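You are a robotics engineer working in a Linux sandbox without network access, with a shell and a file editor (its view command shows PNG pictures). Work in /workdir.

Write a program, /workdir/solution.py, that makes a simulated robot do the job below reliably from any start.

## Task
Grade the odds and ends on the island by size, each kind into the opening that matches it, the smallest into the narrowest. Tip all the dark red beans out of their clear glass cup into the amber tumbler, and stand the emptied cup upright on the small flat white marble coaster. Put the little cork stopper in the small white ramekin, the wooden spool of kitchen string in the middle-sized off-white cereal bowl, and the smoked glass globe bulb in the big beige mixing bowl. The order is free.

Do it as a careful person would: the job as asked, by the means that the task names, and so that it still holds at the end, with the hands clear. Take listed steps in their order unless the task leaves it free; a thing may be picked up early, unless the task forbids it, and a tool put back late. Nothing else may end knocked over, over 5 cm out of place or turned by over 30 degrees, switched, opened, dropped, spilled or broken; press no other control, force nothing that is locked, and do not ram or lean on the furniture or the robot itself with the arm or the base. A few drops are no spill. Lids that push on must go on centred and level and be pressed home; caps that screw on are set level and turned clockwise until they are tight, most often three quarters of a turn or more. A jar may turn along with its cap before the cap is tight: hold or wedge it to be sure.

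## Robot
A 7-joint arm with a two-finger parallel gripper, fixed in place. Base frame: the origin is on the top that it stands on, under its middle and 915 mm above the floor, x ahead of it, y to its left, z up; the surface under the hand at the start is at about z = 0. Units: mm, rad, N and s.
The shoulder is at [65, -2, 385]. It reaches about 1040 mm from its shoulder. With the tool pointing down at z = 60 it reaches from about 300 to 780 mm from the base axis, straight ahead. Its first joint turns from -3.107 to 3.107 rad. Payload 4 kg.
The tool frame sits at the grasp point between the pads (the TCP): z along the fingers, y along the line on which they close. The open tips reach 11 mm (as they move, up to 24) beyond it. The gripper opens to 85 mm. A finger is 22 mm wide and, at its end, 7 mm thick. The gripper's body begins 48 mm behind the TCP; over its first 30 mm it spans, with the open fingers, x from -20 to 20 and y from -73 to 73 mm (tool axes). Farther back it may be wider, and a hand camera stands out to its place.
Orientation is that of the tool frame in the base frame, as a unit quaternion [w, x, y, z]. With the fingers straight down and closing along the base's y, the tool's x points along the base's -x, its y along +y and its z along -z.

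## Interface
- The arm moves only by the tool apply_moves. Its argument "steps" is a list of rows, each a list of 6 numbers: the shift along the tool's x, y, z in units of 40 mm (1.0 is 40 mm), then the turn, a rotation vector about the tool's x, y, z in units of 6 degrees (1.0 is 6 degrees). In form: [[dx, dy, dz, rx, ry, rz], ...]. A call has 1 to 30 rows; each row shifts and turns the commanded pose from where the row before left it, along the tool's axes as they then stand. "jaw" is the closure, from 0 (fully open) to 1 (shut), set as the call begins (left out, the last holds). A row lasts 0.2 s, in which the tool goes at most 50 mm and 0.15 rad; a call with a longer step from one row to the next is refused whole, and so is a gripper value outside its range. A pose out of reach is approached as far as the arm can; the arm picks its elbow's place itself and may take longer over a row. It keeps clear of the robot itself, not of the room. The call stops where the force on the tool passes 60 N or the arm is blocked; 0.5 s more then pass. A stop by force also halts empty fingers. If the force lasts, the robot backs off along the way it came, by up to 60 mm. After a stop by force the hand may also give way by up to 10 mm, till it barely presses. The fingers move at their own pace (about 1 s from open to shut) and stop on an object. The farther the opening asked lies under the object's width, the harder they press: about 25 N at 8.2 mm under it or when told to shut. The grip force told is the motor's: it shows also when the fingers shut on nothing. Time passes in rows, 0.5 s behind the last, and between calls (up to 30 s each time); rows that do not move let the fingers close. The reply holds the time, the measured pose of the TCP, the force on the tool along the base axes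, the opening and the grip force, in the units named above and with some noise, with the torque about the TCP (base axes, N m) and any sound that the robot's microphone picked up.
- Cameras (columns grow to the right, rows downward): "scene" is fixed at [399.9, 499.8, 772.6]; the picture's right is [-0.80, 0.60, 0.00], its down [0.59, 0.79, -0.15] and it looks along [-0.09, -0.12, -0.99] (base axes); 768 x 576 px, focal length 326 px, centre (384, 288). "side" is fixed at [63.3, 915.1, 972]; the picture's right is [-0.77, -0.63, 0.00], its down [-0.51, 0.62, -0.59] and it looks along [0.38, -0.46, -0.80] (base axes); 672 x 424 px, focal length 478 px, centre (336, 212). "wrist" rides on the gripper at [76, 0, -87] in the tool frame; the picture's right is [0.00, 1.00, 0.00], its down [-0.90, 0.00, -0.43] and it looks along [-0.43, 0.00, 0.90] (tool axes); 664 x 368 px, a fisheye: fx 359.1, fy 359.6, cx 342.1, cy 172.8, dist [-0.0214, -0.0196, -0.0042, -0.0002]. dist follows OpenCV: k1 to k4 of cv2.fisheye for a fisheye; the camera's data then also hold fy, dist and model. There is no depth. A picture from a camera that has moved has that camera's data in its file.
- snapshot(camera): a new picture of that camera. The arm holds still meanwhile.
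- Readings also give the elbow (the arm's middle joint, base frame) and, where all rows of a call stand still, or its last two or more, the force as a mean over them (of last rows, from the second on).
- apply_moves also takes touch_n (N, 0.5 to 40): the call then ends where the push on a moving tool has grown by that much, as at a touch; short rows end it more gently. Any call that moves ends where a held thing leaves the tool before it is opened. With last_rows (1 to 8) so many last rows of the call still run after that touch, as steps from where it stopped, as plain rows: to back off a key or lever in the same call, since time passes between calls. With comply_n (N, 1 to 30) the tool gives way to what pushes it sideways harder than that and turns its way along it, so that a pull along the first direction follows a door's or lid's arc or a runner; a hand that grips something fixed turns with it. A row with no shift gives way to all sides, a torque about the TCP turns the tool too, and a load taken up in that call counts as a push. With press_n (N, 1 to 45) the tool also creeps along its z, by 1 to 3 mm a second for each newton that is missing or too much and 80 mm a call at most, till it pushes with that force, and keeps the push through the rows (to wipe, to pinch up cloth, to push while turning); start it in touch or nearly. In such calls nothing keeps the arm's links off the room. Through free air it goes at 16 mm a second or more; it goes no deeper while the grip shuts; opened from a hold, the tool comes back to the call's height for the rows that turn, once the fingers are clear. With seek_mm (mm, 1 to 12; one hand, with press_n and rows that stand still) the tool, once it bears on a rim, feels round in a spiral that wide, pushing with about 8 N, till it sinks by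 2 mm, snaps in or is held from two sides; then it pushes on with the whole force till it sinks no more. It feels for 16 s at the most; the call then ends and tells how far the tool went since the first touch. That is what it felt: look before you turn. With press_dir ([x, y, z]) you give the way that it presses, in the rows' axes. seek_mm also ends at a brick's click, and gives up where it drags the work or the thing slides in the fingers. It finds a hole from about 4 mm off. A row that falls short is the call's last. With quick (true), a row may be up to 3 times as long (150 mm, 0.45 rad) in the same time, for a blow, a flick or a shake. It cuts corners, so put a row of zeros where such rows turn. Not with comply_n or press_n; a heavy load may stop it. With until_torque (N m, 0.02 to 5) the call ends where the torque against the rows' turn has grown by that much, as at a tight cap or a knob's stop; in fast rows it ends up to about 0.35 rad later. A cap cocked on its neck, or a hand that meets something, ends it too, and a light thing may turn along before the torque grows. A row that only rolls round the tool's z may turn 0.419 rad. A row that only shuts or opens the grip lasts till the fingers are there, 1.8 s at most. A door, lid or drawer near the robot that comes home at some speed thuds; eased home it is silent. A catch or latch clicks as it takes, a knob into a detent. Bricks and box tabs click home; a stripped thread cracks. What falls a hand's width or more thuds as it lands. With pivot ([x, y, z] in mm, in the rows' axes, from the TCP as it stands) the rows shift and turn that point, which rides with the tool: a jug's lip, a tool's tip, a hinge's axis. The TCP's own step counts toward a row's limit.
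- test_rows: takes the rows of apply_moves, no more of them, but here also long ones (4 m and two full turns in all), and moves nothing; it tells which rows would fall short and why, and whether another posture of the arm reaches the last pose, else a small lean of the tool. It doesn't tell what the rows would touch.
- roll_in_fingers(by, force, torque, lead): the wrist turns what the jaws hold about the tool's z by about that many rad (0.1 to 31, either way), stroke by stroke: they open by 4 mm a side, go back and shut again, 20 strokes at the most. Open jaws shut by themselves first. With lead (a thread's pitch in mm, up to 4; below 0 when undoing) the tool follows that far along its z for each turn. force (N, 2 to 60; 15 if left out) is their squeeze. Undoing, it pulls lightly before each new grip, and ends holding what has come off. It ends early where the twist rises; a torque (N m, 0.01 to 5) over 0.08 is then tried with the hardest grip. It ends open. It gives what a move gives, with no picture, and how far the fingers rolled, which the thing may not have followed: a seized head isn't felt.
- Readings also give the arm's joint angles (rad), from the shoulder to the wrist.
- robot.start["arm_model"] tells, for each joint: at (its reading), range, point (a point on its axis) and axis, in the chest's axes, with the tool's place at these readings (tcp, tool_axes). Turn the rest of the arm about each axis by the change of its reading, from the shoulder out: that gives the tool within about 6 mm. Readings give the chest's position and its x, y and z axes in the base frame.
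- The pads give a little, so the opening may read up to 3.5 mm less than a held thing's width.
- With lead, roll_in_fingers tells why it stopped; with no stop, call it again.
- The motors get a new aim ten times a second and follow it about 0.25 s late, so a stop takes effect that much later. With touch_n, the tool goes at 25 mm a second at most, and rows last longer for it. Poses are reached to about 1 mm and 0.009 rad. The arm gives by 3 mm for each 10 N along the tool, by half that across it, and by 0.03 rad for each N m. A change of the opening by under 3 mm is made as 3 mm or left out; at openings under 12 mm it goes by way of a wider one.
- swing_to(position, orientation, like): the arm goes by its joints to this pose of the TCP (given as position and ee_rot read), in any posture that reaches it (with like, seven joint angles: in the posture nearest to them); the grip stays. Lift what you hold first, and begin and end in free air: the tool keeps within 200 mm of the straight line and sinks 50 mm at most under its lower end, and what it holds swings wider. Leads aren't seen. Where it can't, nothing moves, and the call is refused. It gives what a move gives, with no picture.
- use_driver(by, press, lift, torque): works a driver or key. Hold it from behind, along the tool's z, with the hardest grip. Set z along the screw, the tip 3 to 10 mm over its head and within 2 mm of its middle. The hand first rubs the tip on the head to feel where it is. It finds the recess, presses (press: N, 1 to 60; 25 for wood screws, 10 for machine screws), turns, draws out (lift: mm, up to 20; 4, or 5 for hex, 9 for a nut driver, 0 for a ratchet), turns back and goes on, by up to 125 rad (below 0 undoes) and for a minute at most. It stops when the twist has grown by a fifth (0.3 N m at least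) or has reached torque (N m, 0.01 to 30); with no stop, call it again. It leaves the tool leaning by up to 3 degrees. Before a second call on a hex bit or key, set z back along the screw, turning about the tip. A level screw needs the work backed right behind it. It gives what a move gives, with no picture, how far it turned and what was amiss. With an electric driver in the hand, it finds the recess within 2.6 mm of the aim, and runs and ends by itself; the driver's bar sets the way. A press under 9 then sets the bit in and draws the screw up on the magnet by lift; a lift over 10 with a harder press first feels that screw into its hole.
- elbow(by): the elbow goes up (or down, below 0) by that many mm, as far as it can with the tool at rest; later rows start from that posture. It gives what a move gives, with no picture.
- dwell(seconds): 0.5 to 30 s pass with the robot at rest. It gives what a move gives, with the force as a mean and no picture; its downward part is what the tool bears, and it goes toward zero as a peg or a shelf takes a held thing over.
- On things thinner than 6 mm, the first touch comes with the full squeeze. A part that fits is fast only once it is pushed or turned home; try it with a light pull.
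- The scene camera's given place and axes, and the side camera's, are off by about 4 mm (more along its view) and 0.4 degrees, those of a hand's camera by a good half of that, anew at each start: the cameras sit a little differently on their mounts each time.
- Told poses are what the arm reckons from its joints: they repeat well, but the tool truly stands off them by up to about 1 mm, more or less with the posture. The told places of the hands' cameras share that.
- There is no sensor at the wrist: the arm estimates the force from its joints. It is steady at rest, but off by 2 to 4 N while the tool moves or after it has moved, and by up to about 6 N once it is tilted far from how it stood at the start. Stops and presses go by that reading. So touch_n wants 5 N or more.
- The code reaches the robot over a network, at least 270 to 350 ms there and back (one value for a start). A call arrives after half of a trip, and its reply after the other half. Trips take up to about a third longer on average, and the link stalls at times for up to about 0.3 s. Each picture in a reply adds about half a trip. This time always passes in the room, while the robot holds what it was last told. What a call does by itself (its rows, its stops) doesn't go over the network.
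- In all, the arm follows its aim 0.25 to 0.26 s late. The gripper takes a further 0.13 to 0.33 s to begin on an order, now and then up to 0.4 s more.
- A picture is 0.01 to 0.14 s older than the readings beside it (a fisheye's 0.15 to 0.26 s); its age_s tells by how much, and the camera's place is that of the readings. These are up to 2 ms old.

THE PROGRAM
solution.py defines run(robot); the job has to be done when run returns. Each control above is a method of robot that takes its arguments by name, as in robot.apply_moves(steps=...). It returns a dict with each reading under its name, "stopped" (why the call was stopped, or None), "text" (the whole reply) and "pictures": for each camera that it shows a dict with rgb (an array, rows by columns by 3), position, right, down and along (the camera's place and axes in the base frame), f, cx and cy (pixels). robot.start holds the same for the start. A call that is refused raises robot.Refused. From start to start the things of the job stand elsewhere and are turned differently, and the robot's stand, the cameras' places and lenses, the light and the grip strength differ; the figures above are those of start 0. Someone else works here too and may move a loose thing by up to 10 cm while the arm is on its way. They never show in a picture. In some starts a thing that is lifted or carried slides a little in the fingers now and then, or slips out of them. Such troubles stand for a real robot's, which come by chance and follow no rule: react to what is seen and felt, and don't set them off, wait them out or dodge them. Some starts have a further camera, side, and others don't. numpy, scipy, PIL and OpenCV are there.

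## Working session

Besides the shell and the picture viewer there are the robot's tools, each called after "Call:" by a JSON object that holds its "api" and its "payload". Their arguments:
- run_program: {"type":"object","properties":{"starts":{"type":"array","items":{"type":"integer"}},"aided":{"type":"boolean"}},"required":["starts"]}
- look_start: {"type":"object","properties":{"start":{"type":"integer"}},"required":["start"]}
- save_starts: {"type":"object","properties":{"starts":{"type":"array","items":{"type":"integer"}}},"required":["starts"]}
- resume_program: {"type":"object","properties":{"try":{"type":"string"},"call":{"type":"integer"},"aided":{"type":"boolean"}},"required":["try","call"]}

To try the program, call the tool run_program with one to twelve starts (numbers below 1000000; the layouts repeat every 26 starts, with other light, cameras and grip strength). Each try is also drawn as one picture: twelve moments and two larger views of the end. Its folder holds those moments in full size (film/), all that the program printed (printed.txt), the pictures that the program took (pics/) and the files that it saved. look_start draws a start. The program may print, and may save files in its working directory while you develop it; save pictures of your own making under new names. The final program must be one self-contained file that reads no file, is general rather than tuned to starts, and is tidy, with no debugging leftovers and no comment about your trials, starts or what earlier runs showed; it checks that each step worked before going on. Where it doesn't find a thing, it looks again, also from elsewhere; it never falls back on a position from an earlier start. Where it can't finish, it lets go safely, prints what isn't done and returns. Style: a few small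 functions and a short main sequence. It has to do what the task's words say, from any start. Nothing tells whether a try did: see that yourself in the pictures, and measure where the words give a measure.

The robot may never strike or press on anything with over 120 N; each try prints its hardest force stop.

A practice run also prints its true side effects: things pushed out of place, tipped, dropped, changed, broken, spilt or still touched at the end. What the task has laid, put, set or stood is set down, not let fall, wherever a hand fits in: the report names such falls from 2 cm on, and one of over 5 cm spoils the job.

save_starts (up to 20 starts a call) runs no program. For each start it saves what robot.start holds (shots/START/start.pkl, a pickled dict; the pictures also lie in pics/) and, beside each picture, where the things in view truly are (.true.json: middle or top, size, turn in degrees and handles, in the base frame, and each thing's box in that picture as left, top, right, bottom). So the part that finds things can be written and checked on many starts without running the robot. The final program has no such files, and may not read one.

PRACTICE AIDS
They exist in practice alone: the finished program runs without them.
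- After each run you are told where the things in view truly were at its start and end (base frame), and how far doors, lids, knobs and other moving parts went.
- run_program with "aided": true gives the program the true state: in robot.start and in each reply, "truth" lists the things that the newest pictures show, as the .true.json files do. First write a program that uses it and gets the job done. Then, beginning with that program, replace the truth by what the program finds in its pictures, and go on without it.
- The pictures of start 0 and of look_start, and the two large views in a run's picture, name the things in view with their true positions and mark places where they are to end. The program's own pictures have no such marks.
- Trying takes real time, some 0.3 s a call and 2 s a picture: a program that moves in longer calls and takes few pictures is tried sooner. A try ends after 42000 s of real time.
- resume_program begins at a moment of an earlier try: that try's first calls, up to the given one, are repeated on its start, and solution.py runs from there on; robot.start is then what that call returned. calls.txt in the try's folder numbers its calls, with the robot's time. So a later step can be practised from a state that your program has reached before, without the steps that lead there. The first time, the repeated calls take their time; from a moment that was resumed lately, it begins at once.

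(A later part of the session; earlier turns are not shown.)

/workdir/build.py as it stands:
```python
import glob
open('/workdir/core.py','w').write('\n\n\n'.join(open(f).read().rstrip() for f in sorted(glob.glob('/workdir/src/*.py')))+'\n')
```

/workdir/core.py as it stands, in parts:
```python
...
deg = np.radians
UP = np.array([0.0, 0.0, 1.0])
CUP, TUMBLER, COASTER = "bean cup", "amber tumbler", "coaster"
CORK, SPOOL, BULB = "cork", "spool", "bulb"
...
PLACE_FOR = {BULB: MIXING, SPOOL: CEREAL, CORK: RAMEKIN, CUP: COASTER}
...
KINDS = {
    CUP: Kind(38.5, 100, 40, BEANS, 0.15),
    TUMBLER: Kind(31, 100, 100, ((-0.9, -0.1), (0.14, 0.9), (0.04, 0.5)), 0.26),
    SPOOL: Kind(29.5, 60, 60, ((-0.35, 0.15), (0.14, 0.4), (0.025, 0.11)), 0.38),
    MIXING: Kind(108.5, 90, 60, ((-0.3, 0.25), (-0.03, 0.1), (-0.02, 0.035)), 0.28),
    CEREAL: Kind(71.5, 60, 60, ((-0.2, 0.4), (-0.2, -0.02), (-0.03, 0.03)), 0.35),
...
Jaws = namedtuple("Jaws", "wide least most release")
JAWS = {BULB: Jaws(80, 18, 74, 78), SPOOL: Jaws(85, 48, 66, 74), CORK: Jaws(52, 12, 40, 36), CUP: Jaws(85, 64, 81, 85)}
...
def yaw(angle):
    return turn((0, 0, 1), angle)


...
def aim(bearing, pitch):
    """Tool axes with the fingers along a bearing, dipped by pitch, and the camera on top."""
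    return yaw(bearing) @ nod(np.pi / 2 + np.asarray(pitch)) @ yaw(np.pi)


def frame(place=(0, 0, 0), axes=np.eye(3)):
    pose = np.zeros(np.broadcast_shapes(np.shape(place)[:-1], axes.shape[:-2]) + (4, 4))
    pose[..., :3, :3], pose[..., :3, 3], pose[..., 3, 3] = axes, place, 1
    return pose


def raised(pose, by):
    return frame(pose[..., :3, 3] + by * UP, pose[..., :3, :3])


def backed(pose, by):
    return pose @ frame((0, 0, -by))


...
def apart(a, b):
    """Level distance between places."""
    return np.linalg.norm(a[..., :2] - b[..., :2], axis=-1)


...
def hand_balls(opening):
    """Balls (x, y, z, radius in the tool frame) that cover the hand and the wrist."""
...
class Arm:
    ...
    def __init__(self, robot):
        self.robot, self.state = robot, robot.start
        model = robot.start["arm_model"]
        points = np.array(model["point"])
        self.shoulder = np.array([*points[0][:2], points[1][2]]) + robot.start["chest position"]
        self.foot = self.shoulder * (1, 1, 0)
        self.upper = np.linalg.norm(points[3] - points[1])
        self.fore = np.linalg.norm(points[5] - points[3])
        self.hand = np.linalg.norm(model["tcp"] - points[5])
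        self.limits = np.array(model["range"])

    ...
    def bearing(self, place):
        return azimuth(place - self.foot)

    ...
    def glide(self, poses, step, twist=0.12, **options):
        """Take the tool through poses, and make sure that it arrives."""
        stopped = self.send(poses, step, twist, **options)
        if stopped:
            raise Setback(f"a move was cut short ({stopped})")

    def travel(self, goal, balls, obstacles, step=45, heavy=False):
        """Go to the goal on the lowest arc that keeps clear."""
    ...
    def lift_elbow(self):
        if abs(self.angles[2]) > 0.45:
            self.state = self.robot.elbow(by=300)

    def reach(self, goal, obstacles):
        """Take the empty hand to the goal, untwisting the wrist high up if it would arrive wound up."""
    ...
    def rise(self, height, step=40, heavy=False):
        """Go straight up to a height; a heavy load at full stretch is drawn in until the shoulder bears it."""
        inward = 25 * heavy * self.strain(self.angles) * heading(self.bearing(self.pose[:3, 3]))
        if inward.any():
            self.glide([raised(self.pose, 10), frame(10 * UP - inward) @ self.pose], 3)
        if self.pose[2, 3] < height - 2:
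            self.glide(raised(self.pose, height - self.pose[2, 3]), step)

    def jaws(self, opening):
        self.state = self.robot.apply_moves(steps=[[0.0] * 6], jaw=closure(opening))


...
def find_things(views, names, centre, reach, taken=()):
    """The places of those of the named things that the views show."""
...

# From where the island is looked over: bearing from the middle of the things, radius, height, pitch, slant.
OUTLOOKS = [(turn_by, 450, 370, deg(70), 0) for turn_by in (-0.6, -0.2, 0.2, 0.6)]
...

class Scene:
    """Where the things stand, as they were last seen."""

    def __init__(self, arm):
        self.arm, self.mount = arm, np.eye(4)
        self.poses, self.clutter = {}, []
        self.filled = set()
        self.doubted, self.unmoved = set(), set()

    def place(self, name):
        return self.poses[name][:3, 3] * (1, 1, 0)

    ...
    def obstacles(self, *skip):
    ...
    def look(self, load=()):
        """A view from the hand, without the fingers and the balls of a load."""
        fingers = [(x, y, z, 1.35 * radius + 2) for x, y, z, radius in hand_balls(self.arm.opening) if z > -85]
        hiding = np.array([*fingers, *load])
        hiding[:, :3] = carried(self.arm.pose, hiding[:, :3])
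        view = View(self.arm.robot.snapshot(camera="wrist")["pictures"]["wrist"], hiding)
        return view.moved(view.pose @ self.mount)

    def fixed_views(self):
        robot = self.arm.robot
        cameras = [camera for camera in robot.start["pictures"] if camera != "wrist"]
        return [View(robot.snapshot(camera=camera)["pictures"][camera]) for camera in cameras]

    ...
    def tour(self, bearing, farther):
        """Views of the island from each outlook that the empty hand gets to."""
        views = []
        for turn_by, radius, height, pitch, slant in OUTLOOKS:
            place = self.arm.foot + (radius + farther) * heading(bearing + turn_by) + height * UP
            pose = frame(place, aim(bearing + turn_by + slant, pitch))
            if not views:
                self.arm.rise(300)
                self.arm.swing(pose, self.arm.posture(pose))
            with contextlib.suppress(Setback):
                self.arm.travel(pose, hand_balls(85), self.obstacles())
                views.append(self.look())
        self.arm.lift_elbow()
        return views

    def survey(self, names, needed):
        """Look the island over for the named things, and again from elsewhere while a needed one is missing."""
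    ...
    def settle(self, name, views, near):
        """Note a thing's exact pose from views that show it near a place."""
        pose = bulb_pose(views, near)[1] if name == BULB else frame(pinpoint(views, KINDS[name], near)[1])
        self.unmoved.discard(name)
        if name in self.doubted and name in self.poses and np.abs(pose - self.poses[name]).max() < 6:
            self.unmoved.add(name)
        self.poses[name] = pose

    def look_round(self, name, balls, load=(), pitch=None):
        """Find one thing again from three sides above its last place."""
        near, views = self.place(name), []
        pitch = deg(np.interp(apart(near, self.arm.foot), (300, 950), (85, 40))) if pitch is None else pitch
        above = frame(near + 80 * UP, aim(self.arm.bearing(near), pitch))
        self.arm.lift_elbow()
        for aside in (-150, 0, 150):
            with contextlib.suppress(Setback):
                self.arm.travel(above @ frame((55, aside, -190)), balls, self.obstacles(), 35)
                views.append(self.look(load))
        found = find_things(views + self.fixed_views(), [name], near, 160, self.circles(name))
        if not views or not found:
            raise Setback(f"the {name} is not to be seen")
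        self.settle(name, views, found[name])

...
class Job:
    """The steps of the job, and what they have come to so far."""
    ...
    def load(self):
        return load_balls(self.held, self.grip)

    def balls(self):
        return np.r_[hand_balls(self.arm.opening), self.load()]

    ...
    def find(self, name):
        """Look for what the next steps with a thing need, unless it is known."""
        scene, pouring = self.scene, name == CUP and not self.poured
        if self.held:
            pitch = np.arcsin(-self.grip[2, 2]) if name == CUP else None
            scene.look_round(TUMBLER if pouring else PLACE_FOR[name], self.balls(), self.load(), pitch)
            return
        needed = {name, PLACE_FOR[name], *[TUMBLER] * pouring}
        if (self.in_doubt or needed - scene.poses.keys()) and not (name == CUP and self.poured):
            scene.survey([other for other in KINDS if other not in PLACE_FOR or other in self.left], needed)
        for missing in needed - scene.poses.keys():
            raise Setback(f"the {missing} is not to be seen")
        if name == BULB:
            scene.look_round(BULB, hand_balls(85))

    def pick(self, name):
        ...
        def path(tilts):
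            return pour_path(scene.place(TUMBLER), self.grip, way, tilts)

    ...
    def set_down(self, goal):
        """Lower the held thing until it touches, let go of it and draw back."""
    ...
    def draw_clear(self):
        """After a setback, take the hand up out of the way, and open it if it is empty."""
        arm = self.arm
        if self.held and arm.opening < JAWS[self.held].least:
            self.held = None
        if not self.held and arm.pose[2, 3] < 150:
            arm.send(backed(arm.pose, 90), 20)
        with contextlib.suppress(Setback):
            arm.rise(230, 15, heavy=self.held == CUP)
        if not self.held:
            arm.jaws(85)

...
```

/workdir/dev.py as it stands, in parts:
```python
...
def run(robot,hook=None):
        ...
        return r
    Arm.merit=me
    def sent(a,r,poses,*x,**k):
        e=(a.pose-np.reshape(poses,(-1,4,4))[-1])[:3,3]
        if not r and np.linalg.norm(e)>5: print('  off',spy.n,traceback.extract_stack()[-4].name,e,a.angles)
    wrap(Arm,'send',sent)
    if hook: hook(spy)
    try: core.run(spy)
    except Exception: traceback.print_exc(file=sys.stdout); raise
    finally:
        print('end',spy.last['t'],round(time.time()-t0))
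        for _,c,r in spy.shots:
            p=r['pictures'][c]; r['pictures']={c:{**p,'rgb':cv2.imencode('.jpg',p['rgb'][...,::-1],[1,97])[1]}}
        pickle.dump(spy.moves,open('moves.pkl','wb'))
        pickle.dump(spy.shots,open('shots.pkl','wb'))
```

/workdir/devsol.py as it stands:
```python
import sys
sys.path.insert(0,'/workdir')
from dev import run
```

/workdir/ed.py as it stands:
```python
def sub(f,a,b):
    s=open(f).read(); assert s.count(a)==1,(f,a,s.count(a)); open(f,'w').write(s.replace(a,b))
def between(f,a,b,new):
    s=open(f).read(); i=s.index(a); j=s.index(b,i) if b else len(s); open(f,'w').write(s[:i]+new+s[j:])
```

```bash
cd /workdir && python - <<'E'
from ed import *
f='src/e_scene.py'
between(f,'# From where the island','class Scene','''# From where the island is looked over: bearing from the middle of the things, radius, height, pitch, twist.
OUTLOOKS = [(turn_by, 450, 370, deg(70), 0) for turn_by in (-0.6, -0.2, 0.2, 0.6)]
OUTLOOKS += [(0.4, 580, 340, deg(70), -1.4)]
OUTLOOKS += [(turn_by, 650, 330, deg(50), 0) for turn_by in (0.45, 0.15, -0.15, -0.45)]
OUTLOOKS += [(-0.4, 580, 340, deg(70), 1.4)]


''')
sub(f,'height, pitch, slant in OUTLOOKS','height, pitch, twist in OUTLOOKS')
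sub(f,'aim(bearing + turn_by + slant, pitch)','aim(bearing + turn_by, pitch) @ yaw(twist)')
between(f,'    def look_round(','        found = find_things(views + self.fixed_views()','''    def look_round(self, name, balls, load=()):
        """Find one thing again from three sides above its last place, wider apart to see past a load."""
        near, views = self.place(name), []
        pitch = deg(np.interp(apart(near, self.arm.foot), (450, 950), (75, 40)))
        above = frame(near + 80 * UP, aim(self.arm.bearing(near), pitch))
        self.arm.lift_elbow()
        for aside in (-220, 0, 220) if len(load) else (-150, 0, 150):
            with contextlib.suppress(Setback):
                self.arm.travel(above @ frame((55, aside, -190)), balls, self.obstacles(), 35)
                views.append(self.look(load))
''')
sub(f,'''            self.unmoved.add(name)
''','''            self.unmoved.add(name)
        self.doubted.discard(name)
''')
f='src/g_job.py'
between(f,'''        if self.held:
            pitch =''','        needed = {name','''        if self.held:
            for target in scene.doubted & {PLACE_FOR[name], TUMBLER}:
                scene.look_round(target, self.balls(), self.load())
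            return
''')
sub(f,'''        if self.held and arm.opening < JAWS[self.held].least:
            self.held = None
''','''        if self.held:
            arm.jaws(0)
            if arm.opening < JAWS[self.held].least:
                self.held = None
''')
E
python build.py
cat > solution.py <<'E'
import sys
sys.path.insert(0,'/workdir')
import dev,core
from core import *
def exp(spy):
    job=Job(spy); arm,scene=job.arm,job.scene; rng=np.random.default_rng(int(abs(spy.start['position'][1])*10))
    job.find(BULB); job.in_doubt=False
    G0=core.grips
    for s in rng.permutation([-50,-44,-38,-32]):
        core.grips=lambda n,s=s:[(frame((s+50,0,0))@g,c) for g,c in G0(n)] if n==BULB else G0(n)
        JAWS[BULB]=Jaws(85,18,82,85)
        try:
            job.pick(BULB)
            def rep(tag):
                spy.snapshot(camera='wrist'); t=spy.T[BULB]; P=arm.pose
                print('BULB',s,tag,arm.opening,t['tilt'],(np.array(t['centre'])-P[:3,3])@P[:3,:3],'expect',np.linalg.inv(job.grip)@[-22,0,0,1])
            rep('lift'); P=arm.pose
            arm.glide([frame((60,-60,40))@P,P],35); rep('moved')
            arm.glide(raised(job.origin,30),20); job.set_down(job.origin); job.draw_clear()
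            scene.poses[BULB]=job.origin@np.linalg.inv(job.grip); scene.look_round(BULB,hand_balls(85))
        except Setback as e:
            print('BULB',s,e); job.draw_clear(); job.in_doubt=True
            try: job.find(BULB)
            except Setback: break
    for name in (SPOOL,CORK):
        for _ in range(2):
            try:
                job.pick(name); P=arm.pose
                arm.glide(frame(P[:3,3],aim(arm.bearing(P[:3,3]),deg(rng.uniform(20,35)))),30); arm.jaws(85); job.held=None; job.draw_clear(); break
            except Setback as e:
                print(e); job.draw_clear(); scene.survey([name],[])
    print('DATA',spy.n)
    scene.survey(list(KINDS),[])
    for name in (SPOOL,CORK):
        t=spy.T[name]; print('LIES',t); p=np.array(t['centre'])
        goal=frame(p+10*UP,aim(arm.bearing(p)+rng.uniform(-.7,.7),deg(75)))
        with contextlib.suppress(Setback):
            arm.reach(backed(goal,150),scene.obstacles()); scene.look(); arm.glide(backed(goal,65),30); scene.look(); arm.rise(230)
def run(robot):
    core.run=exp; dev.run(robot)
E
```

```text
(no output)
```

Call:
{"api": "run_program", "payload": {"starts": [95,96,97,98,100,101], "aided": true}}

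```text
start 95: the program crashed; ended at 88 s after 44 calls; force stops 0; side effects: globe bulb is still touched; picture: runs/018_start95/film.png
truly, at the start (base frame, mm): bean cup middle [783.0, 577.0, 50.0], turned -178.0 degrees; amber tumbler middle [863.0, 368.0, 50.0], turned -63.0 degrees; marble coaster middle [710.0, 423.0, 4.0], turned -126.0 degrees; cork stopper middle [584.0, 341.0, 17.0], turned 41.0 degrees; ramekin middle [706.0, 240.0, 20.0], turned 67.0 degrees; kitchen string spool middle [568.0, 488.0, 30.0], turned 14.0 degrees; cereal bowl middle [518.0, 82.0, 30.0], turned 3.0 degrees; smoked globe bulb middle [286.0, 614.0, 44.0], turned -29.0 degrees; mixing bowl middle [346.0, 271.0, 45.0], turned -39.0 degrees
truly, at the end (base frame, mm): bean cup middle [783.0, 577.0, 50.0], turned -178.0 degrees; amber tumbler middle [863.0, 368.0, 50.0], turned -63.0 degrees; marble coaster middle [710.0, 423.0, 4.0], turned -126.0 degrees; cork stopper middle [584.0, 341.0, 17.0], turned 41.0 degrees; ramekin middle [706.0, 240.0, 20.0], turned 67.0 degrees; kitchen string spool middle [568.0, 488.0, 30.0], turned 14.0 degrees; cereal bowl middle [518.0, 82.0, 30.0], turned 3.0 degrees; smoked globe bulb middle [285.0, 611.0, 173.0], turned -28.0 degrees; mixing bowl middle [346.0, 271.0, 45.0], turned -39.0 degrees; gold trim strip middle [106.0, 801.0, 6.0], turned -59.0 degrees; slotted wooden block middle [111.0, 308.0, 85.0], turned -39.0 degrees
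Traceback (most recent call last):
  File "solution.py", line 40, in run
    core.run=exp; dev.run(robot)
                  ~~~~~~~^^^^^^^
  File "/workdir/dev.py", line 79, in run
    try: core.run(spy)
         ~~~~~~~~^^^^^
  File "solution.py", line 17, in exp
    rep('lift'); P=arm.pose
    ~~~^^^^^^^^
  File "solution.py", line 15, in rep
    spy.snapshot(camera='wrist'); t=spy.T[BULB]; P=arm.pose
    ~~~~~~~~~~~~^^^^^^^^^^^^^^^^
  File "/workdir/dev.py", line 23, in g
    who=[fr.name+str(fr.lineno) for fr in traceback.extract_stack()[:-1] if 'core' in fr.filename][-2]
        ~~~~~~~~~~~~~~~~~~~~~~~~~~~~~~~~~~~~~~~~~~~~~~~~~~~~~~~~~~~~~~~~~~~~~~~~~~~~~~~~~~~~~~~~~~^^^^
IndexError: list index out of range

start 96: the program crashed; ended at 88 s after 44 calls; force stops 0; side effects: globe bulb is still touched; picture: runs/018_start96/film.png
truly, at the start (base frame, mm): bean cup middle [674.0, 637.0, 50.0], turned -98.0 degrees; amber tumbler middle [865.0, 359.0, 50.0], turned 37.0 degrees; marble coaster middle [781.0, 536.0, 4.0], turned 53.0 degrees; cork stopper middle [646.0, 420.0, 17.0], turned -59.0 degrees; ramekin middle [567.0, 466.0, 20.0], turned 132.0 degrees; kitchen string spool middle [464.0, 729.0, 30.0], turned -40.0 degrees; cereal bowl middle [510.0, 64.0, 30.0], turned -14.0 degrees; smoked globe bulb middle [334.0, 668.0, 44.0], turned -36.0 degrees; mixing bowl middle [376.0, 293.0, 45.0], turned 44.0 degrees; slotted wooden block middle [126.0, 383.0, 85.0], turned -45.0 degrees
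truly, at the end (base frame, mm): bean cup middle [674.0, 637.0, 50.0], turned -98.0 degrees; amber tumbler middle [865.0, 359.0, 50.0], turned 37.0 degrees; marble coaster middle [781.0, 536.0, 4.0], turned 53.0 degrees; cork stopper middle [646.0, 420.0, 17.0], turned -59.0 degrees; ramekin middle [567.0, 466.0, 20.0], turned 132.0 degrees; kitchen string spool middle [464.0, 729.0, 30.0], turned -40.0 degrees; cereal bowl middle [510.0, 64.0, 30.0], turned -14.0 degrees; smoked globe bulb middle [335.0, 668.0, 173.0], turned -36.0 degrees; mixing bowl middle [376.0, 293.0, 45.0], turned 44.0 degrees; gold trim strip middle [176.0, 874.0, 6.0], turned -65.0 degrees; slotted wooden block middle [126.0, 383.0, 85.0], turned -45.0 degrees
Traceback (most recent call last):
  File "solution.py", line 40, in run
    core.run=exp; dev.run(robot)
                  ~~~~~~~^^^^^^^
  File "/workdir/dev.py", line 79, in run
    try: core.run(spy)
         ~~~~~~~~^^^^^
  File "solution.py", line 17, in exp
    rep('lift'); P=arm.pose
    ~~~^^^^^^^^
  File "solution.py", line 15, in rep
    spy.snapshot(camera='wrist'); t=spy.T[BULB]; P=arm.pose
    ~~~~~~~~~~~~^^^^^^^^^^^^^^^^
  File "/workdir/dev.py", line 23, in g
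    who=[fr.name+str(fr.lineno) for fr in traceback.extract_stack()[:-1] if 'core' in fr.filename][-2]
        ~~~~~~~~~~~~~~~~~~~~~~~~~~~~~~~~~~~~~~~~~~~~~~~~~~~~~~~~~~~~~~~~~~~~~~~~~~~~~~~~~~~~~~~~~~^^^^
IndexError: list index out of range

start 97: the program crashed; ended at 89 s after 44 calls; force stops 0; side effects: globe bulb is still touched; picture: runs/018_start97/film.png
truly, at the start (base frame, mm): bean cup middle [571.0, 291.0, 50.0], turned -126.0 degrees; amber tumbler middle [792.0, 171.0, 50.0], turned -138.0 degrees; marble coaster middle [878.0, 465.0, 4.0], turned -78.0 degrees; cork stopper middle [770.0, 236.0, 17.0], turned 144.0 degrees; ramekin middle [642.0, 129.0, 20.0], turned 160.0 degrees; kitchen string spool middle [466.0, 480.0, 30.0], turned -9.0 degrees; cereal bowl middle [464.0, 38.0, 30.0], turned -38.0 degrees; smoked globe bulb middle [358.0, 590.0, 44.0], turned -41.0 degrees; mixing bowl middle [349.0, 243.0, 45.0], turned -50.0 degrees
truly, at the end (base frame, mm): bean cup middle [571.0, 291.0, 50.0], turned -126.0 degrees; amber tumbler middle [792.0, 171.0, 50.0], turned -138.0 degrees; marble coaster middle [878.0, 465.0, 4.0], turned -78.0 degrees; cork stopper middle [770.0, 236.0, 17.0], turned 144.0 degrees; ramekin middle [642.0, 129.0, 20.0], turned 160.0 degrees; kitchen string spool middle [466.0, 480.0, 30.0], turned -9.0 degrees; cereal bowl middle [464.0, 38.0, 30.0], turned -38.0 degrees; smoked globe bulb middle [357.0, 590.0, 173.0], turned -41.0 degrees; mixing bowl middle [349.0, 243.0, 45.0], turned -50.0 degrees; gold trim strip middle [219.0, 809.0, 6.0], turned -70.0 degrees; slotted wooden block middle [126.0, 325.0, 85.0], turned -50.0 degrees
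Traceback (most recent call last):
  File "solution.py", line 40, in run
    core.run=exp; dev.run(robot)
                  ~~~~~~~^^^^^^^
  File "/workdir/dev.py", line 79, in run
    try: core.run(spy)
         ~~~~~~~~^^^^^
  File "solution.py", line 17, in exp
    rep('lift'); P=arm.pose
    ~~~^^^^^^^^
  File "solution.py", line 15, in rep
    spy.snapshot(camera='wrist'); t=spy.T[BULB]; P=arm.pose
    ~~~~~~~~~~~~^^^^^^^^^^^^^^^^
  File "/workdir/dev.py", line 23, in g
    who=[fr.name+str(fr.lineno) for fr in traceback.extract_stack()[:-1] if 'core' in fr.filename][-2]
        ~~~~~~~~~~~~~~~~~~~~~~~~~~~~~~~~~~~~~~~~~~~~~~~~~~~~~~~~~~~~~~~~~~~~~~~~~~~~~~~~~~~~~~~~~~^^^^
IndexError: list index out of range

start 98: the program crashed; ended at 89 s after 44 calls; force stops 0; side effects: globe bulb is still touched; picture: runs/018_start98/film.png
truly, at the start (base frame, mm): bean cup middle [654.0, 470.0, 50.0], turned -77.0 degrees; amber tumbler middle [758.0, 384.0, 50.0], turned 140.0 degrees; marble coaster middle [825.0, 491.0, 4.0], turned 48.0 degrees; cork stopper middle [370.0, 491.0, 17.0], turned 84.0 degrees; ramekin middle [649.0, 135.0, 20.0], turned -54.0 degrees; kitchen string spool middle [558.0, 619.0, 30.0], turned 76.0 degrees; cereal bowl middle [496.0, 49.0, 30.0], turned 164.0 degrees; smoked globe bulb middle [322.0, 616.0, 44.0], turned -39.0 degrees; mixing bowl middle [341.0, 247.0, 45.0], turned 37.0 degrees
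truly, at the end (base frame, mm): bean cup middle [654.0, 470.0, 50.0], turned -77.0 degrees; amber tumbler middle [758.0, 384.0, 50.0], turned 140.0 degrees; marble coaster middle [825.0, 491.0, 4.0], turned 48.0 degrees; cork stopper middle [370.0, 491.0, 17.0], turned 84.0 degrees; ramekin middle [649.0, 135.0, 20.0], turned -54.0 degrees; kitchen string spool middle [558.0, 619.0, 30.0], turned 76.0 degrees; cereal bowl middle [496.0, 49.0, 30.0], turned 164.0 degrees; smoked globe bulb middle [322.0, 616.0, 173.0], turned -39.0 degrees; mixing bowl middle [341.0, 247.0, 45.0], turned 37.0 degrees; gold trim strip middle [178.0, 832.0, 6.0], turned -69.0 degrees; slotted wooden block middle [96.0, 346.0, 85.0], turned -49.0 degrees
Traceback (most recent call last):
  File "solution.py", line 40, in run
    core.run=exp; dev.run(robot)
                  ~~~~~~~^^^^^^^
  File "/workdir/dev.py", line 79, in run
    try: core.run(spy)
         ~~~~~~~~^^^^^
  File "solution.py", line 17, in exp
    rep('lift'); P=arm.pose
    ~~~^^^^^^^^
  File "solution.py", line 15, in rep
    spy.snapshot(camera='wrist'); t=spy.T[BULB]; P=arm.pose
    ~~~~~~~~~~~~^^^^^^^^^^^^^^^^
  File "/workdir/dev.py", line 23, in g
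    who=[fr.name+str(fr.lineno) for fr in traceback.extract_stack()[:-1] if 'core' in fr.filename][-2]
        ~~~~~~~~~~~~~~~~~~~~~~~~~~~~~~~~~~~~~~~~~~~~~~~~~~~~~~~~~~~~~~~~~~~~~~~~~~~~~~~~~~~~~~~~~~^^^^
IndexError: list index out of range

start 100: the program crashed; ended at 89 s after 44 calls; force stops 0; side effects: globe bulb is still touched; picture: runs/018_start100/film.png
truly, at the start (base frame, mm): bean cup middle [662.0, 708.0, 50.0], turned 140.0 degrees; amber tumbler middle [825.0, 523.0, 50.0], turned 51.0 degrees; marble coaster middle [909.0, 403.0, 4.0], turned 5.0 degrees; cork stopper middle [642.0, 530.0, 17.0], turned 114.0 degrees; ramekin middle [625.0, 222.0, 20.0], turned 4.0 degrees; kitchen string spool middle [435.0, 524.0, 30.0], turned 178.0 degrees; cereal bowl middle [539.0, 78.0, 30.0], turned 141.0 degrees; smoked globe bulb middle [355.0, 649.0, 44.0], turned -38.0 degrees; mixing bowl middle [329.0, 210.0, 45.0], turned -122.0 degrees
truly, at the end (base frame, mm): bean cup middle [662.0, 708.0, 50.0], turned 140.0 degrees; amber tumbler middle [825.0, 523.0, 50.0], turned 51.0 degrees; marble coaster middle [909.0, 403.0, 4.0], turned 5.0 degrees; cork stopper middle [642.0, 530.0, 17.0], turned 114.0 degrees; ramekin middle [625.0, 222.0, 20.0], turned 4.0 degrees; kitchen string spool middle [435.0, 524.0, 30.0], turned 178.0 degrees; cereal bowl middle [539.0, 78.0, 30.0], turned 141.0 degrees; smoked globe bulb middle [354.0, 647.0, 173.0], turned -37.0 degrees; mixing bowl middle [329.0, 210.0, 45.0], turned -122.0 degrees; gold trim strip middle [205.0, 861.0, 6.0], turned -68.0 degrees; slotted wooden block middle [136.0, 373.0, 85.0], turned -48.0 degrees
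Traceback (most recent call last):
  File "solution.py", line 40, in run
    core.run=exp; dev.run(robot)
                  ~~~~~~~^^^^^^^
  File "/workdir/dev.py", line 79, in run
    try: core.run(spy)
         ~~~~~~~~^^^^^
  File "solution.py", line 17, in exp
    rep('lift'); P=arm.pose
    ~~~^^^^^^^^
  File "solution.py", line 15, in rep
    spy.snapshot(camera='wrist'); t=spy.T[BULB]; P=arm.pose
    ~~~~~~~~~~~~^^^^^^^^^^^^^^^^
  File "/workdir/dev.py", line 23, in g
    who=[fr.name+str(fr.lineno) for fr in traceback.extract_stack()[:-1] if 'core' in fr.filename][-2]
        ~~~~~~~~~~~~~~~~~~~~~~~~~~~~~~~~~~~~~~~~~~~~~~~~~~~~~~~~~~~~~~~~~~~~~~~~~~~~~~~~~~~~~~~~~~^^^^
IndexError: list index out of range

start 101: the program crashed; ended at 84 s after 44 calls; force stops 0; side effects: globe bulb is still touched; picture: runs/018_start101/film.png
truly, at the start (base frame, mm): bean cup middle [501.0, 388.0, 50.0], turned 110.0 degrees; amber tumbler middle [823.0, 320.0, 50.0], turned 58.0 degrees; marble coaster middle [662.0, 464.0, 4.0], turned -44.0 degrees; cork stopper middle [501.0, 245.0, 17.0], turned -40.0 degrees; ramekin middle [623.0, 198.0, 20.0], turned 12.0 degrees; kitchen string spool middle [492.0, 650.0, 30.0], turned -18.0 degrees; cereal bowl middle [451.0, 134.0, 30.0], turned -39.0 degrees; smoked globe bulb middle [321.0, 651.0, 44.0], turned -37.0 degrees; mixing bowl middle [334.0, 304.0, 45.0], turned -47.0 degrees; slotted wooden block middle [106.0, 371.0, 85.0], turned -47.0 degrees
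truly, at the end (base frame, mm): bean cup middle [501.0, 388.0, 50.0], turned 110.0 degrees; amber tumbler middle [823.0, 320.0, 50.0], turned 58.0 degrees; marble coaster middle [662.0, 464.0, 4.0], turned -44.0 degrees; cork stopper middle [501.0, 245.0, 17.0], turned -40.0 degrees; ramekin middle [623.0, 198.0, 20.0], turned 12.0 degrees; kitchen string spool middle [492.0, 650.0, 30.0], turned -18.0 degrees; cereal bowl middle [451.0, 134.0, 30.0], turned -39.0 degrees; smoked globe bulb middle [321.0, 651.0, 174.0], turned -37.0 degrees; mixing bowl middle [334.0, 304.0, 45.0], turned -47.0 degrees; gold trim strip middle [168.0, 861.0, 6.0], turned -67.0 degrees; slotted wooden block middle [106.0, 371.0, 85.0], turned -47.0 degrees
Traceback (most recent call last):
  File "solution.py", line 40, in run
    core.run=exp; dev.run(robot)
                  ~~~~~~~^^^^^^^
  File "/workdir/dev.py", line 79, in run
    try: core.run(spy)
         ~~~~~~~~^^^^^
  File "solution.py", line 17, in exp
    rep('lift'); P=arm.pose
    ~~~^^^^^^^^
  File "solution.py", line 15, in rep
    spy.snapshot(camera='wrist'); t=spy.T[BULB]; P=arm.pose
    ~~~~~~~~~~~~^^^^^^^^^^^^^^^^
  File "/workdir/dev.py", line 23, in g
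    who=[fr.name+str(fr.lineno) for fr in traceback.extract_stack()[:-1] if 'core' in fr.filename][-2]
        ~~~~~~~~~~~~~~~~~~~~~~~~~~~~~~~~~~~~~~~~~~~~~~~~~~~~~~~~~~~~~~~~~~~~~~~~~~~~~~~~~~~~~~~~~~^^^^
IndexError: list index out of range
```

```bash
cd /workdir && python - <<'E'
from ed import *
sub('dev.py',"if 'core' in fr.filename][-2]","if 'core' in fr.filename or 'solution' in fr.filename][-2]")
sub('dev.py',"traceback.print_exc(file=sys.stdout); raise","traceback.print_exc(file=sys.stdout); print('CRASH',file=sys.stderr)")
E
grep -h survey runs/018_*/log.txt
```

```text
survey 26 {'bean': 2, 'ambe': 1, 'spoo': 1, 'mixi': 2, 'cere': 1, 'rame': 1, 'coas': 1, 'bulb': 2, 'cork': 1} 127 [ 0.5  2.8 -2.2]
survey 26 {'bean': 1, 'ambe': 0, 'spoo': 1, 'mixi': 1, 'cere': 1, 'rame': 1, 'coas': 1, 'bulb': 2, 'cork': 1} 148 [ 1.5 -0.7 -0.7]
survey 26 {'bean': 2, 'ambe': 2, 'spoo': 1, 'mixi': 2, 'cere': 1, 'rame': 1, 'coas': 0, 'bulb': 3, 'cork': 0} 186 [ 0.6  0.1 -2.8]
survey 26 {'bean': 4, 'ambe': 2, 'spoo': 3, 'mixi': 2, 'cere': 1, 'rame': 2, 'coas': 3, 'bulb': 4, 'cork': 3} 134 [ 2.7 -0.9 -0.3]
survey 26 {'bean': 1, 'ambe': 1, 'spoo': 1, 'mixi': 2, 'cere': 1, 'rame': 1, 'coas': 2, 'bulb': 3, 'cork': 2} 168 [ 1.5 -4.5 -0. ]
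survey 26 {'bean': 1, 'ambe': 2, 'spoo': 2, 'mixi': 1, 'cere': 1, 'rame': 0, 'coas': 1, 'bulb': 5, 'cork': 1} 153 [2.8 0.6 1.9]
```

Call:
{"api": "run_program", "payload": {"starts": [95,97,100,85], "aided": true}}

```text
start 95: the program ran to its end; ended at 119 s after 65 calls; force stops 0; side effects: none; picture: runs/019_start95/film.png
truly, at the start (base frame, mm): bean cup middle [783.0, 577.0, 50.0], turned -178.0 degrees; amber tumbler middle [863.0, 368.0, 50.0], turned -63.0 degrees; marble coaster middle [710.0, 423.0, 4.0], turned -126.0 degrees; cork stopper middle [584.0, 341.0, 17.0], turned 41.0 degrees; ramekin middle [706.0, 240.0, 20.0], turned 67.0 degrees; kitchen string spool middle [568.0, 488.0, 30.0], turned 14.0 degrees; cereal bowl middle [518.0, 82.0, 30.0], turned 3.0 degrees; smoked globe bulb middle [286.0, 614.0, 44.0], turned -29.0 degrees; mixing bowl middle [346.0, 271.0, 45.0], turned -39.0 degrees
truly, at the end (base frame, mm): bean cup middle [783.0, 577.0, 50.0], turned -178.0 degrees; amber tumbler middle [863.0, 368.0, 50.0], turned -63.0 degrees; marble coaster middle [710.0, 423.0, 4.0], turned -126.0 degrees; cork stopper middle [584.0, 341.0, 17.0], turned 41.0 degrees; ramekin middle [706.0, 240.0, 20.0], turned 67.0 degrees; kitchen string spool middle [568.0, 488.0, 30.0], turned 14.0 degrees; cereal bowl middle [518.0, 82.0, 30.0], turned 3.0 degrees; smoked globe bulb middle [286.0, 613.0, 44.0], turned -29.0 degrees; mixing bowl middle [346.0, 271.0, 45.0], turned -39.0 degrees; gold trim strip middle [106.0, 801.0, 6.0], turned -59.0 degrees; slotted wooden block middle [111.0, 308.0, 85.0], turned -39.0 degrees
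CRASH

start 97: the program ran to its end; ended at 385 s after 200 calls; force stops 0; side effects: glass is still touched; spool was dropped, not set down; kitchen string spool was let fall 11 cm into its place; picture: runs/019_start97/film.png
truly, at the start (base frame, mm): bean cup middle [571.0, 291.0, 50.0], turned -126.0 degrees; amber tumbler middle [792.0, 171.0, 50.0], turned -138.0 degrees; marble coaster middle [878.0, 465.0, 4.0], turned -78.0 degrees; cork stopper middle [770.0, 236.0, 17.0], turned 144.0 degrees; ramekin middle [642.0, 129.0, 20.0], turned 160.0 degrees; kitchen string spool middle [466.0, 480.0, 30.0], turned -9.0 degrees; cereal bowl middle [464.0, 38.0, 30.0], turned -38.0 degrees; smoked globe bulb middle [358.0, 590.0, 44.0], turned -41.0 degrees; mixing bowl middle [349.0, 243.0, 45.0], turned -50.0 degrees
truly, at the end (base frame, mm): bean cup middle [571.0, 291.0, 50.0], turned -126.0 degrees; amber tumbler middle [790.0, 184.0, 55.0], turned -140.0 degrees; marble coaster middle [878.0, 465.0, 4.0], turned -78.0 degrees; cork stopper middle [784.0, 253.0, 11.0], turned -113.0 degrees; ramekin middle [642.0, 129.0, 20.0], turned 160.0 degrees; kitchen string spool middle [463.0, 450.0, 28.0], turned -9.0 degrees; cereal bowl middle [464.0, 38.0, 30.0], turned -38.0 degrees; smoked globe bulb middle [357.0, 599.0, 44.0], turned -44.0 degrees; mixing bowl middle [349.0, 243.0, 45.0], turned -50.0 degrees

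start 100: the program ran to its end; ended at 395 s after 212 calls; force stops 0; side effects: spool was dropped, not set down; kitchen string spool was let fall 11 cm into its place; picture: runs/019_start100/film.png
truly, at the start (base frame, mm): bean cup middle [662.0, 708.0, 50.0], turned 140.0 degrees; amber tumbler middle [825.0, 523.0, 50.0], turned 51.0 degrees; marble coaster middle [909.0, 403.0, 4.0], turned 5.0 degrees; cork stopper middle [642.0, 530.0, 17.0], turned 114.0 degrees; ramekin middle [625.0, 222.0, 20.0], turned 4.0 degrees; kitchen string spool middle [435.0, 524.0, 30.0], turned 178.0 degrees; cereal bowl middle [539.0, 78.0, 30.0], turned 141.0 degrees; smoked globe bulb middle [355.0, 649.0, 44.0], turned -38.0 degrees; mixing bowl middle [329.0, 210.0, 45.0], turned -122.0 degrees
truly, at the end (base frame, mm): bean cup middle [662.0, 708.0, 50.0], turned 140.0 degrees; amber tumbler middle [825.0, 523.0, 50.0], turned 51.0 degrees; marble coaster middle [909.0, 403.0, 4.0], turned 5.0 degrees; cork stopper middle [711.0, 583.0, 11.0], turned 127.0 degrees; ramekin middle [625.0, 222.0, 20.0], turned 4.0 degrees; kitchen string spool middle [519.0, 611.0, 28.0], turned 129.0 degrees; cereal bowl middle [539.0, 78.0, 30.0], turned 141.0 degrees; smoked globe bulb middle [411.0, 766.0, 30.0], turned 6.0 degrees; mixing bowl middle [329.0, 210.0, 45.0], turned -122.0 degrees

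start 85: the program ran to its end; ended at 462 s after 253 calls; force stops 0; side effects: spool was dropped, not set down; kitchen string spool was let fall 13 cm into its place; picture: runs/019_start85/film.png
truly, at the start (base frame, mm): bean cup middle [885.0, -100.0, 50.0], turned -180.0 degrees; amber tumbler middle [582.0, -336.0, 50.0], turned 84.0 degrees; marble coaster middle [793.0, -265.0, 4.0], turned 106.0 degrees; cork stopper middle [653.0, -209.0, 17.0], turned -79.0 degrees; ramekin middle [556.0, -465.0, 20.0], turned 140.0 degrees; kitchen string spool middle [820.0, 59.0, 30.0], turned 5.0 degrees; cereal bowl middle [381.0, -427.0, 30.0], turned 161.0 degrees; smoked globe bulb middle [630.0, 133.0, 44.0], turned -76.0 degrees; mixing bowl middle [337.0, -190.0, 45.0], turned -92.0 degrees; slotted wooden block middle [287.0, 53.0, 85.0], turned -86.0 degrees
truly, at the end (base frame, mm): bean cup middle [885.0, -100.0, 50.0], turned -180.0 degrees; amber tumbler middle [582.0, -336.0, 50.0], turned 84.0 degrees; marble coaster middle [793.0, -265.0, 4.0], turned 106.0 degrees; cork stopper middle [688.0, -265.0, 11.0], turned -139.0 degrees; ramekin middle [556.0, -465.0, 20.0], turned 140.0 degrees; kitchen string spool middle [666.0, 36.0, 28.0], turned 136.0 degrees; cereal bowl middle [381.0, -427.0, 30.0], turned 161.0 degrees; smoked globe bulb middle [624.0, 133.0, 44.0], turned -80.0 degrees; mixing bowl middle [337.0, -190.0, 45.0], turned -92.0 degrees
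```

```bash
cd /workdir && for d in runs/019_*; do echo $d; grep -v "^ ok\|^ jaws\|^picked\|MOVED\|^ touch" $d/log.txt | cut -c1-200; done
```

```text
runs/019_start100
survey 26 {'bean': 2, 'ambe': 1, 'spoo': 1, 'mixi': 2, 'cere': 1, 'rame': 1, 'coas': 1, 'bulb': 1, 'cork': 1} 123 [ 0.6  3.1 -2.2]
 round 34 bulb 2
  STOP 43 stopped in row 7: the held thing left the tool; the commanded pose is now the measured one [346.2, 657.5, 162.4] [0.5, 0.5, -0.2]
BULB -38 a move was cut short (stopped in row 7: the held thing left the tool; the commanded pose is now the measured one)
survey 73 {'bean': 3, 'ambe': 1, 'spoo': 1, 'mixi': 2, 'cere': 1, 'rame': 1, 'coas': 1, 'cork': 2, 'bulb': 2} 124 [ 0.4  3.6 -2. ]
 round 81 bulb 3
BULB -44 lift 70.9 133 [24.9 -2.7 17.4] expect [21.9  0.  10.3  1. ]
BULB -44 moved 70.9 133 [23.3 -2.5 18.9] expect [21.9  0.  10.3  1. ]
 round 108 bulb 3
BULB -32 lift 80.8 133 [11.8 -1.6 16.7] expect [9.9 0.  9.  1. ]
BULB -32 moved 77.5 132 [13.2 -1.6 20.1] expect [9.9 0.  9.  1. ]
 round 133 bulb 2
BULB -50 lift 64.8 132 [29.7 -3.3 15.9] expect [27.8  0.   7.9  1. ]
BULB -50 moved 64.8 132 [29.9 -3.2 15.6] expect [27.8  0.   7.9  1. ]
 round 158 bulb 2
  SOUND 167 heard: thud
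  SOUND 178 heard: thud
DATA 180
survey 207 {'bean': 1, 'ambe': 0, 'mixi': 2, 'cere': 1, 'rame': 1, 'coas': 1, 'bulb': 2} 133 [ 0.5  3.4 -1.6]
LIES {'name': 'kitchen string spool', 'centre': [519.0, 611.0, 28.0], 'size': [60.0, 60.0, 60.0], 'yaw': 129.0, 'tilt': 90, 'foot_top_z': [-11.0, 67.0]}
LIES {'name': 'cork stopper', 'centre': [711.0, 583.0, 11.0], 'size': [25.0, 25.0, 34.0], 'yaw': 127.0, 'tilt': 86, 'foot_top_z': [-5.0, 28.0]}
  low travel 212 -1761.2
end 395.3 998
runs/019_start85
survey 26 {'bean': 3, 'ambe': 1, 'spoo': 3, 'mixi': 1, 'cere': 0, 'rame': 1, 'coas': 1, 'bulb': 2, 'cork': 1} 200 [ 1.3 -0.1  1.8]
 round 34 bulb 3
BULB -44 lift 68.3 21 [25.2  1.4 -1.1] expect [21.9  0.   7.3  1. ]
BULB -44 moved 68.3 21 [26.   1.5 -1.6] expect [21.9  0.   7.3  1. ]
 round 60 bulb 4
BULB -38 lift 74.0 21 [18.2  1.1 -1.9] expect [15.9  0.   6.7  1. ]
BULB -38 moved 74.0 21 [18.2  1.9 -1.4] expect [15.9  0.   6.7  1. ]
 round 87 bulb 3
BULB -32 lift 79.1 21 [10.4  1.5 -2.5] expect [9.9 0.  6.  1. ]
BULB -32 moved 79.1 21 [10.5  1.5 -2.3] expect [9.9 0.  6.  1. ]
 round 115 bulb 2
BULB -50 lift 63.2 21 [31.6  2.8 -0.8] expect [27.8  0.   7.9  1. ]
BULB -50 moved 63.2 21 [31.6  2.2 -0.9] expect [27.8  0.   7.9  1. ]
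 round 141 bulb 2
  SOUND 150 heard: thud
the cork is not where it was
survey 186 {'bean': 3, 'ambe': 1, 'mixi': 1, 'cere': 0, 'rame': 1, 'coas': 1, 'cork': 66, 'bulb': 6} 178 [ 1.3 -0.1  1.8]
the cork is not where it was
survey 217 {'bean': 3, 'ambe': 1, 'mixi': 1, 'cere': 0, 'rame': 1, 'coas': 1, 'cork': 66, 'bulb': 6} 181 [ 1.3 -0.1  1.8]
DATA 217
survey 243 {'bean': 2, 'ambe': 1, 'mixi': 1, 'cere': 0, 'rame': 0, 'coas': 1, 'cork': 66, 'bulb': 2} 184 [0.1 0.5 1.6]
LIES {'name': 'kitchen string spool', 'centre': [666.0, 36.0, 28.0], 'size': [60.0, 60.0, 60.0], 'yaw': 136.0, 'tilt': 90, 'foot_top_z': [-11.0, 67.0]}
LIES {'name': 'cork stopper', 'centre': [688.0, -265.0, 11.0], 'size': [25.0, 25.0, 34.0], 'yaw': -139.0, 'tilt': 86, 'foot_top_z': [-6.0, 28.0]}
end 461.9 1137
runs/019_start95
survey 26 {'bean': 2, 'ambe': 2, 'spoo': 1, 'mixi': 2, 'cere': 1, 'rame': 1, 'coas': 0, 'bulb': 3, 'cork': 0} 193 [ 1.  -0.4 -2.5]
 round 34 bulb 3
BULB -50 lift 61.9 21 [32.5  2.4 -3.1] expect [28.  0.  4.  1.]
BULB -50 moved 61.9 21 [32.2  2.  -4.5] expect [28.  0.  4.  1.]
  low travel 53 -24.9
  low travel 53 -24.6
  low travel 53 -24.6
BULB -50 the bulb is not to be seen
  low travel 60 -26.5
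there is no clear way
Traceback (most recent call last):
  File "solution.py", line 28, in exp
    job.pick(name); P=arm.pose
    ~~~~~~~~^^^^^^
  File "/workdir/dev.py", line 42, in g
    r=f(self,*a,**k); after(self,r,*a,**k); return r
  File "/workdir/core.py", line 874, in pick
    arm.reach(backed(goal, 150), scene.obstacles())
    ~~~~~~~~~^^^^^^^^^^^^^^^^^^^^^^^^^^^^^^^^^^^^^^
  File "/workdir/core.py", line 336, in reach
    self.travel(goal, hand_balls(85), obstacles)
    ~~~~~~~~~~~^^^^^^^^^^^^^^^^^^^^^^^^^^^^^^^^^
  File "/workdir/core.py", line 316, in travel
    raise Setback("there is no clear way")
core.Setback: there is no clear way

During handling of the above exception, another exception occurred:

Traceback (most recent call last):
  File "/workdir/dev.py", line 79, in run
    try: core.run(spy)
         ~~~~~~~~^^^^^
  File "solution.py", line 31, in exp
    print(e); job.draw_clear(); scene.survey([name],[])
                                ~~~~~~~~~~~~^^^^^^^^^^^
  File "/workdir/dev.py", line 42, in g
    r=f(self,*a,**k); after(self,r,*a,**k); return r
  File "/workdir/core.py", line 666, in survey
    moving += self.tour(bearing + shift, farther)
              ~~~~~~~~~^^^^^^^^^^^^^^^^^^^^^^^^^^
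  File "/workdir/core.py", line 653, in tour
    self.arm.rise(300)
    ~~~~~~~~~~~~~^^^^^
  File "/workdir/core.py", line 352, in rise
    self.glide(raised(self.pose, height - self.pose[2, 3]), step)
    ~~~~~~~~~~^^^^^^^^^^^^^^^^^^^^^^^^^^^^^^^^^^^^^^^^^^^^^^^^^^^
  File "/workdir/core.py", line 308, in glide
    raise Setback(f"a move was cut short ({stopped})")
core.Setback: a move was cut short (the arm fell short)
end 118.8 310
runs/019_start97
survey 26 {'bean': 1, 'ambe': 1, 'spoo': 1, 'mixi': 2, 'cere': 1, 'rame': 1, 'coas': 2, 'bulb': 3, 'cork': 2} 175 [ 1.2 -4.6 -0.3]
 round 34 bulb 2
BULB -38 lift 76.2 21 [16.9  1.7 -3.2] expect [16.   0.   4.4  1. ]
BULB -38 moved 76.2 21 [16.8  2.1 -3.1] expect [16.   0.   4.4  1. ]
 round 60 bulb 2
BULB -44 lift 65.9 26 [27.   3.4 -2.8] expect [22.   0.   4.2  1. ]
BULB -44 moved 65.9 26 [25.8  3.  -3.5] expect [22.   0.   4.2  1. ]
 round 87 bulb 3
BULB -32 lift 80.7 21 [10.3  1.3 -3.7] expect [9.9 0.  6.  1. ]
BULB -32 moved 79.5 23 [12.1  2.  -3. ] expect [9.9 0.  6.  1. ]
 round 113 bulb 2
BULB -50 lift 63.6 21 [31.3  3.1 -3.3] expect [28.  0.  4.  1.]
BULB -50 moved 63.6 21 [31.1  3.9 -3.6] expect [28.  0.  4.  1.]
 round 139 bulb 2
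  SOUND 150 heard: thud
  SOUND 163 heard: thud
DATA 165
survey 192 {'bean': 1, 'ambe': 1, 'mixi': 2, 'cere': 1, 'rame': 1, 'coas': 1, 'bulb': 1} 167 [ 1.6 -4.8 -0.2]
LIES {'name': 'kitchen string spool', 'centre': [463.0, 450.0, 28.0], 'size': [60.0, 60.0, 60.0], 'yaw': -9.0, 'tilt': 90, 'foot_top_z': [-11.0, 67.0]}
LIES {'name': 'cork stopper', 'centre': [784.0, 253.0, 11.0], 'size': [25.0, 25.0, 34.0], 'yaw': -113.0, 'tilt': 86, 'foot_top_z': [-3.0, 25.0]}
end 385.3 951
```

```bash
cd /workdir && cp devsol.py solution.py && cat > mv.py <<'E'
import pickle,sys,numpy as np
np.set_printoptions(precision=2,suppress=True,linewidth=200)
b,s=sys.argv[1].split('_')
for n,k,r in pickle.load(open(f'runs/{b}_start{s}/moves.pkl','rb')):
    if int(sys.argv[2])<=n<=int(sys.argv[3]):
        x=[l for l in r['text'].split('\n') if not l.startswith(('t:','position','ee_rot','force','torque','opening','grip_force','joint','elbow','chest','hardest','stops so'))]
        print(n,k[:5],r['t'],r['position'],r['opening'],np.array(r['joint angles']),round(r['elbow'][2]),np.round(r['force']),' '.join(x)[:130])
E
python mv.py 019_95 36 66
```

```text
36 apply 76.6 [228.6, 657.1, 173.4] 85.1 [ 1.52  1.3   0.5   0.39 -0.2   1.62 -1.97] 495 [-1. -1. -0.] 
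37 elbow 78.4 [228.9, 657.2, 173.5] 85.1 [ 1.47  1.29  0.19  0.39  0.09  1.61 -2.03] 501 [-1.  0. -1.] out of reach, approached as far as the arm can: row 1
39 apply 80.7 [248.0, 642.5, 93.2] 85.1 [ 1.45  1.32  0.19  0.58  0.09  1.38 -2.05] 489 [-1.  0. -1.] 
41 apply 84.9 [263.3, 632.5, 30.0] 85.1 [ 1.43  1.4   0.19  0.6   0.08  1.28 -2.05] 455 [-1.  1. -0.] 
42 apply 87.3 [263.6, 632.6, 30.4] 61.9 [ 1.43  1.4   0.19  0.61  0.08  1.28 -2.05] 457 [-1.  0.  1.] mean force: [-1.1, 0.45, 0.46]
43 apply 89.5 [263.1, 632.9, 160.6] 61.9 [ 1.43  1.22  0.2   0.59  0.08  1.46 -2.  ] 529 [-1.  2. -3.] 
45 apply 92.2 [263.5, 632.1, 160.2] 61.9 [ 1.43  1.22  0.2   0.6   0.08  1.46 -2.  ] 530 [-1.  1. -0.] 
47 apply 94.6 [263.3, 633.9, 60.8] 61.9 [ 1.43  1.35  0.2   0.62  0.07  1.31 -2.04] 477 [-1. -0. -1.] 
48 apply 99.1 [264.0, 632.7, 30.6] 61.9 [ 1.43  1.4   0.2   0.6   0.07  1.28 -2.05] 455 [-2.  1.  1.] stopped in row 18: the force on the tool changed by as much as was asked; the commanded pose now lies on the row's line, as far al
49 apply 100.8 [264.0, 632.8, 30.6] 85.1 [ 1.43  1.4   0.2   0.6   0.07  1.28 -2.05] 455 [-1.  1.  0.] mean force: [-1.5, 1.32, 0.31]
50 apply 103.1 [236.2, 653.6, 145.2] 85.1 [ 1.46  1.31  0.21  0.43  0.06  1.55 -2.04] 492 [-0.  1. -1.] 
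51 apply 105.5 [219.5, 665.2, 216.7] 85.1 [ 1.45  1.38  0.26  0.03  0.01  1.87 -2.02] 464 [-1.  0. -0.] out of reach, approached as far as the arm can: row 5 (row 5: joint 4 at its end (1 is at the shoulder); short by 16.0 mm and 0.0 
52 apply 106.9 [218.9, 664.5, 229.2] 85.1 [ 1.45  1.36  0.26  0.02  0.01  1.89 -2.02] 469 [-1.  1. -2.] 
53 apply 108.2 [218.9, 664.4, 228.8] 85.1 [ 1.45  1.36  0.26  0.02  0.01  1.89 -2.02] 469 [-1.  1. -2.] mean force: [-1.06, 1.4, -2.12]
56 apply 110.7 [218.9, 664.4, 228.8] 85.1 [ 1.45  1.36  0.26  0.02  0.01  1.89 -2.02] 469 [-1.  1. -2.] mean force: [-1.09, 1.38, -2.13]
60 apply 114.1 [218.9, 663.9, 231.9] 85.1 [ 1.45  1.36  0.26  0.02  0.01  1.89 -2.02] 471 [-1.  2. -3.] out of reach, approached as far as the arm can: row 1 (row 1: joint 4 at its end (1 is at the shoulder); short by 33.0 mm and 0.0 
61 apply 115.3 [218.8, 663.9, 231.9] 85.1 [ 1.45  1.36  0.26  0.02  0.01  1.89 -2.02] 471 [-1.  2. -3.] mean force: [-0.74, 1.77, -2.96]
65 apply 118.8 [218.8, 662.5, 246.1] 85.1 [ 1.45  1.33  0.31  0.03 -0.04  1.9  -2.01] 481 [-1.  1. -2.] out of reach, approached as far as the arm can: row 1 (row 1: joint 4 at its end (1 is at the shoulder); short by 20.0 mm and 0.0 
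```

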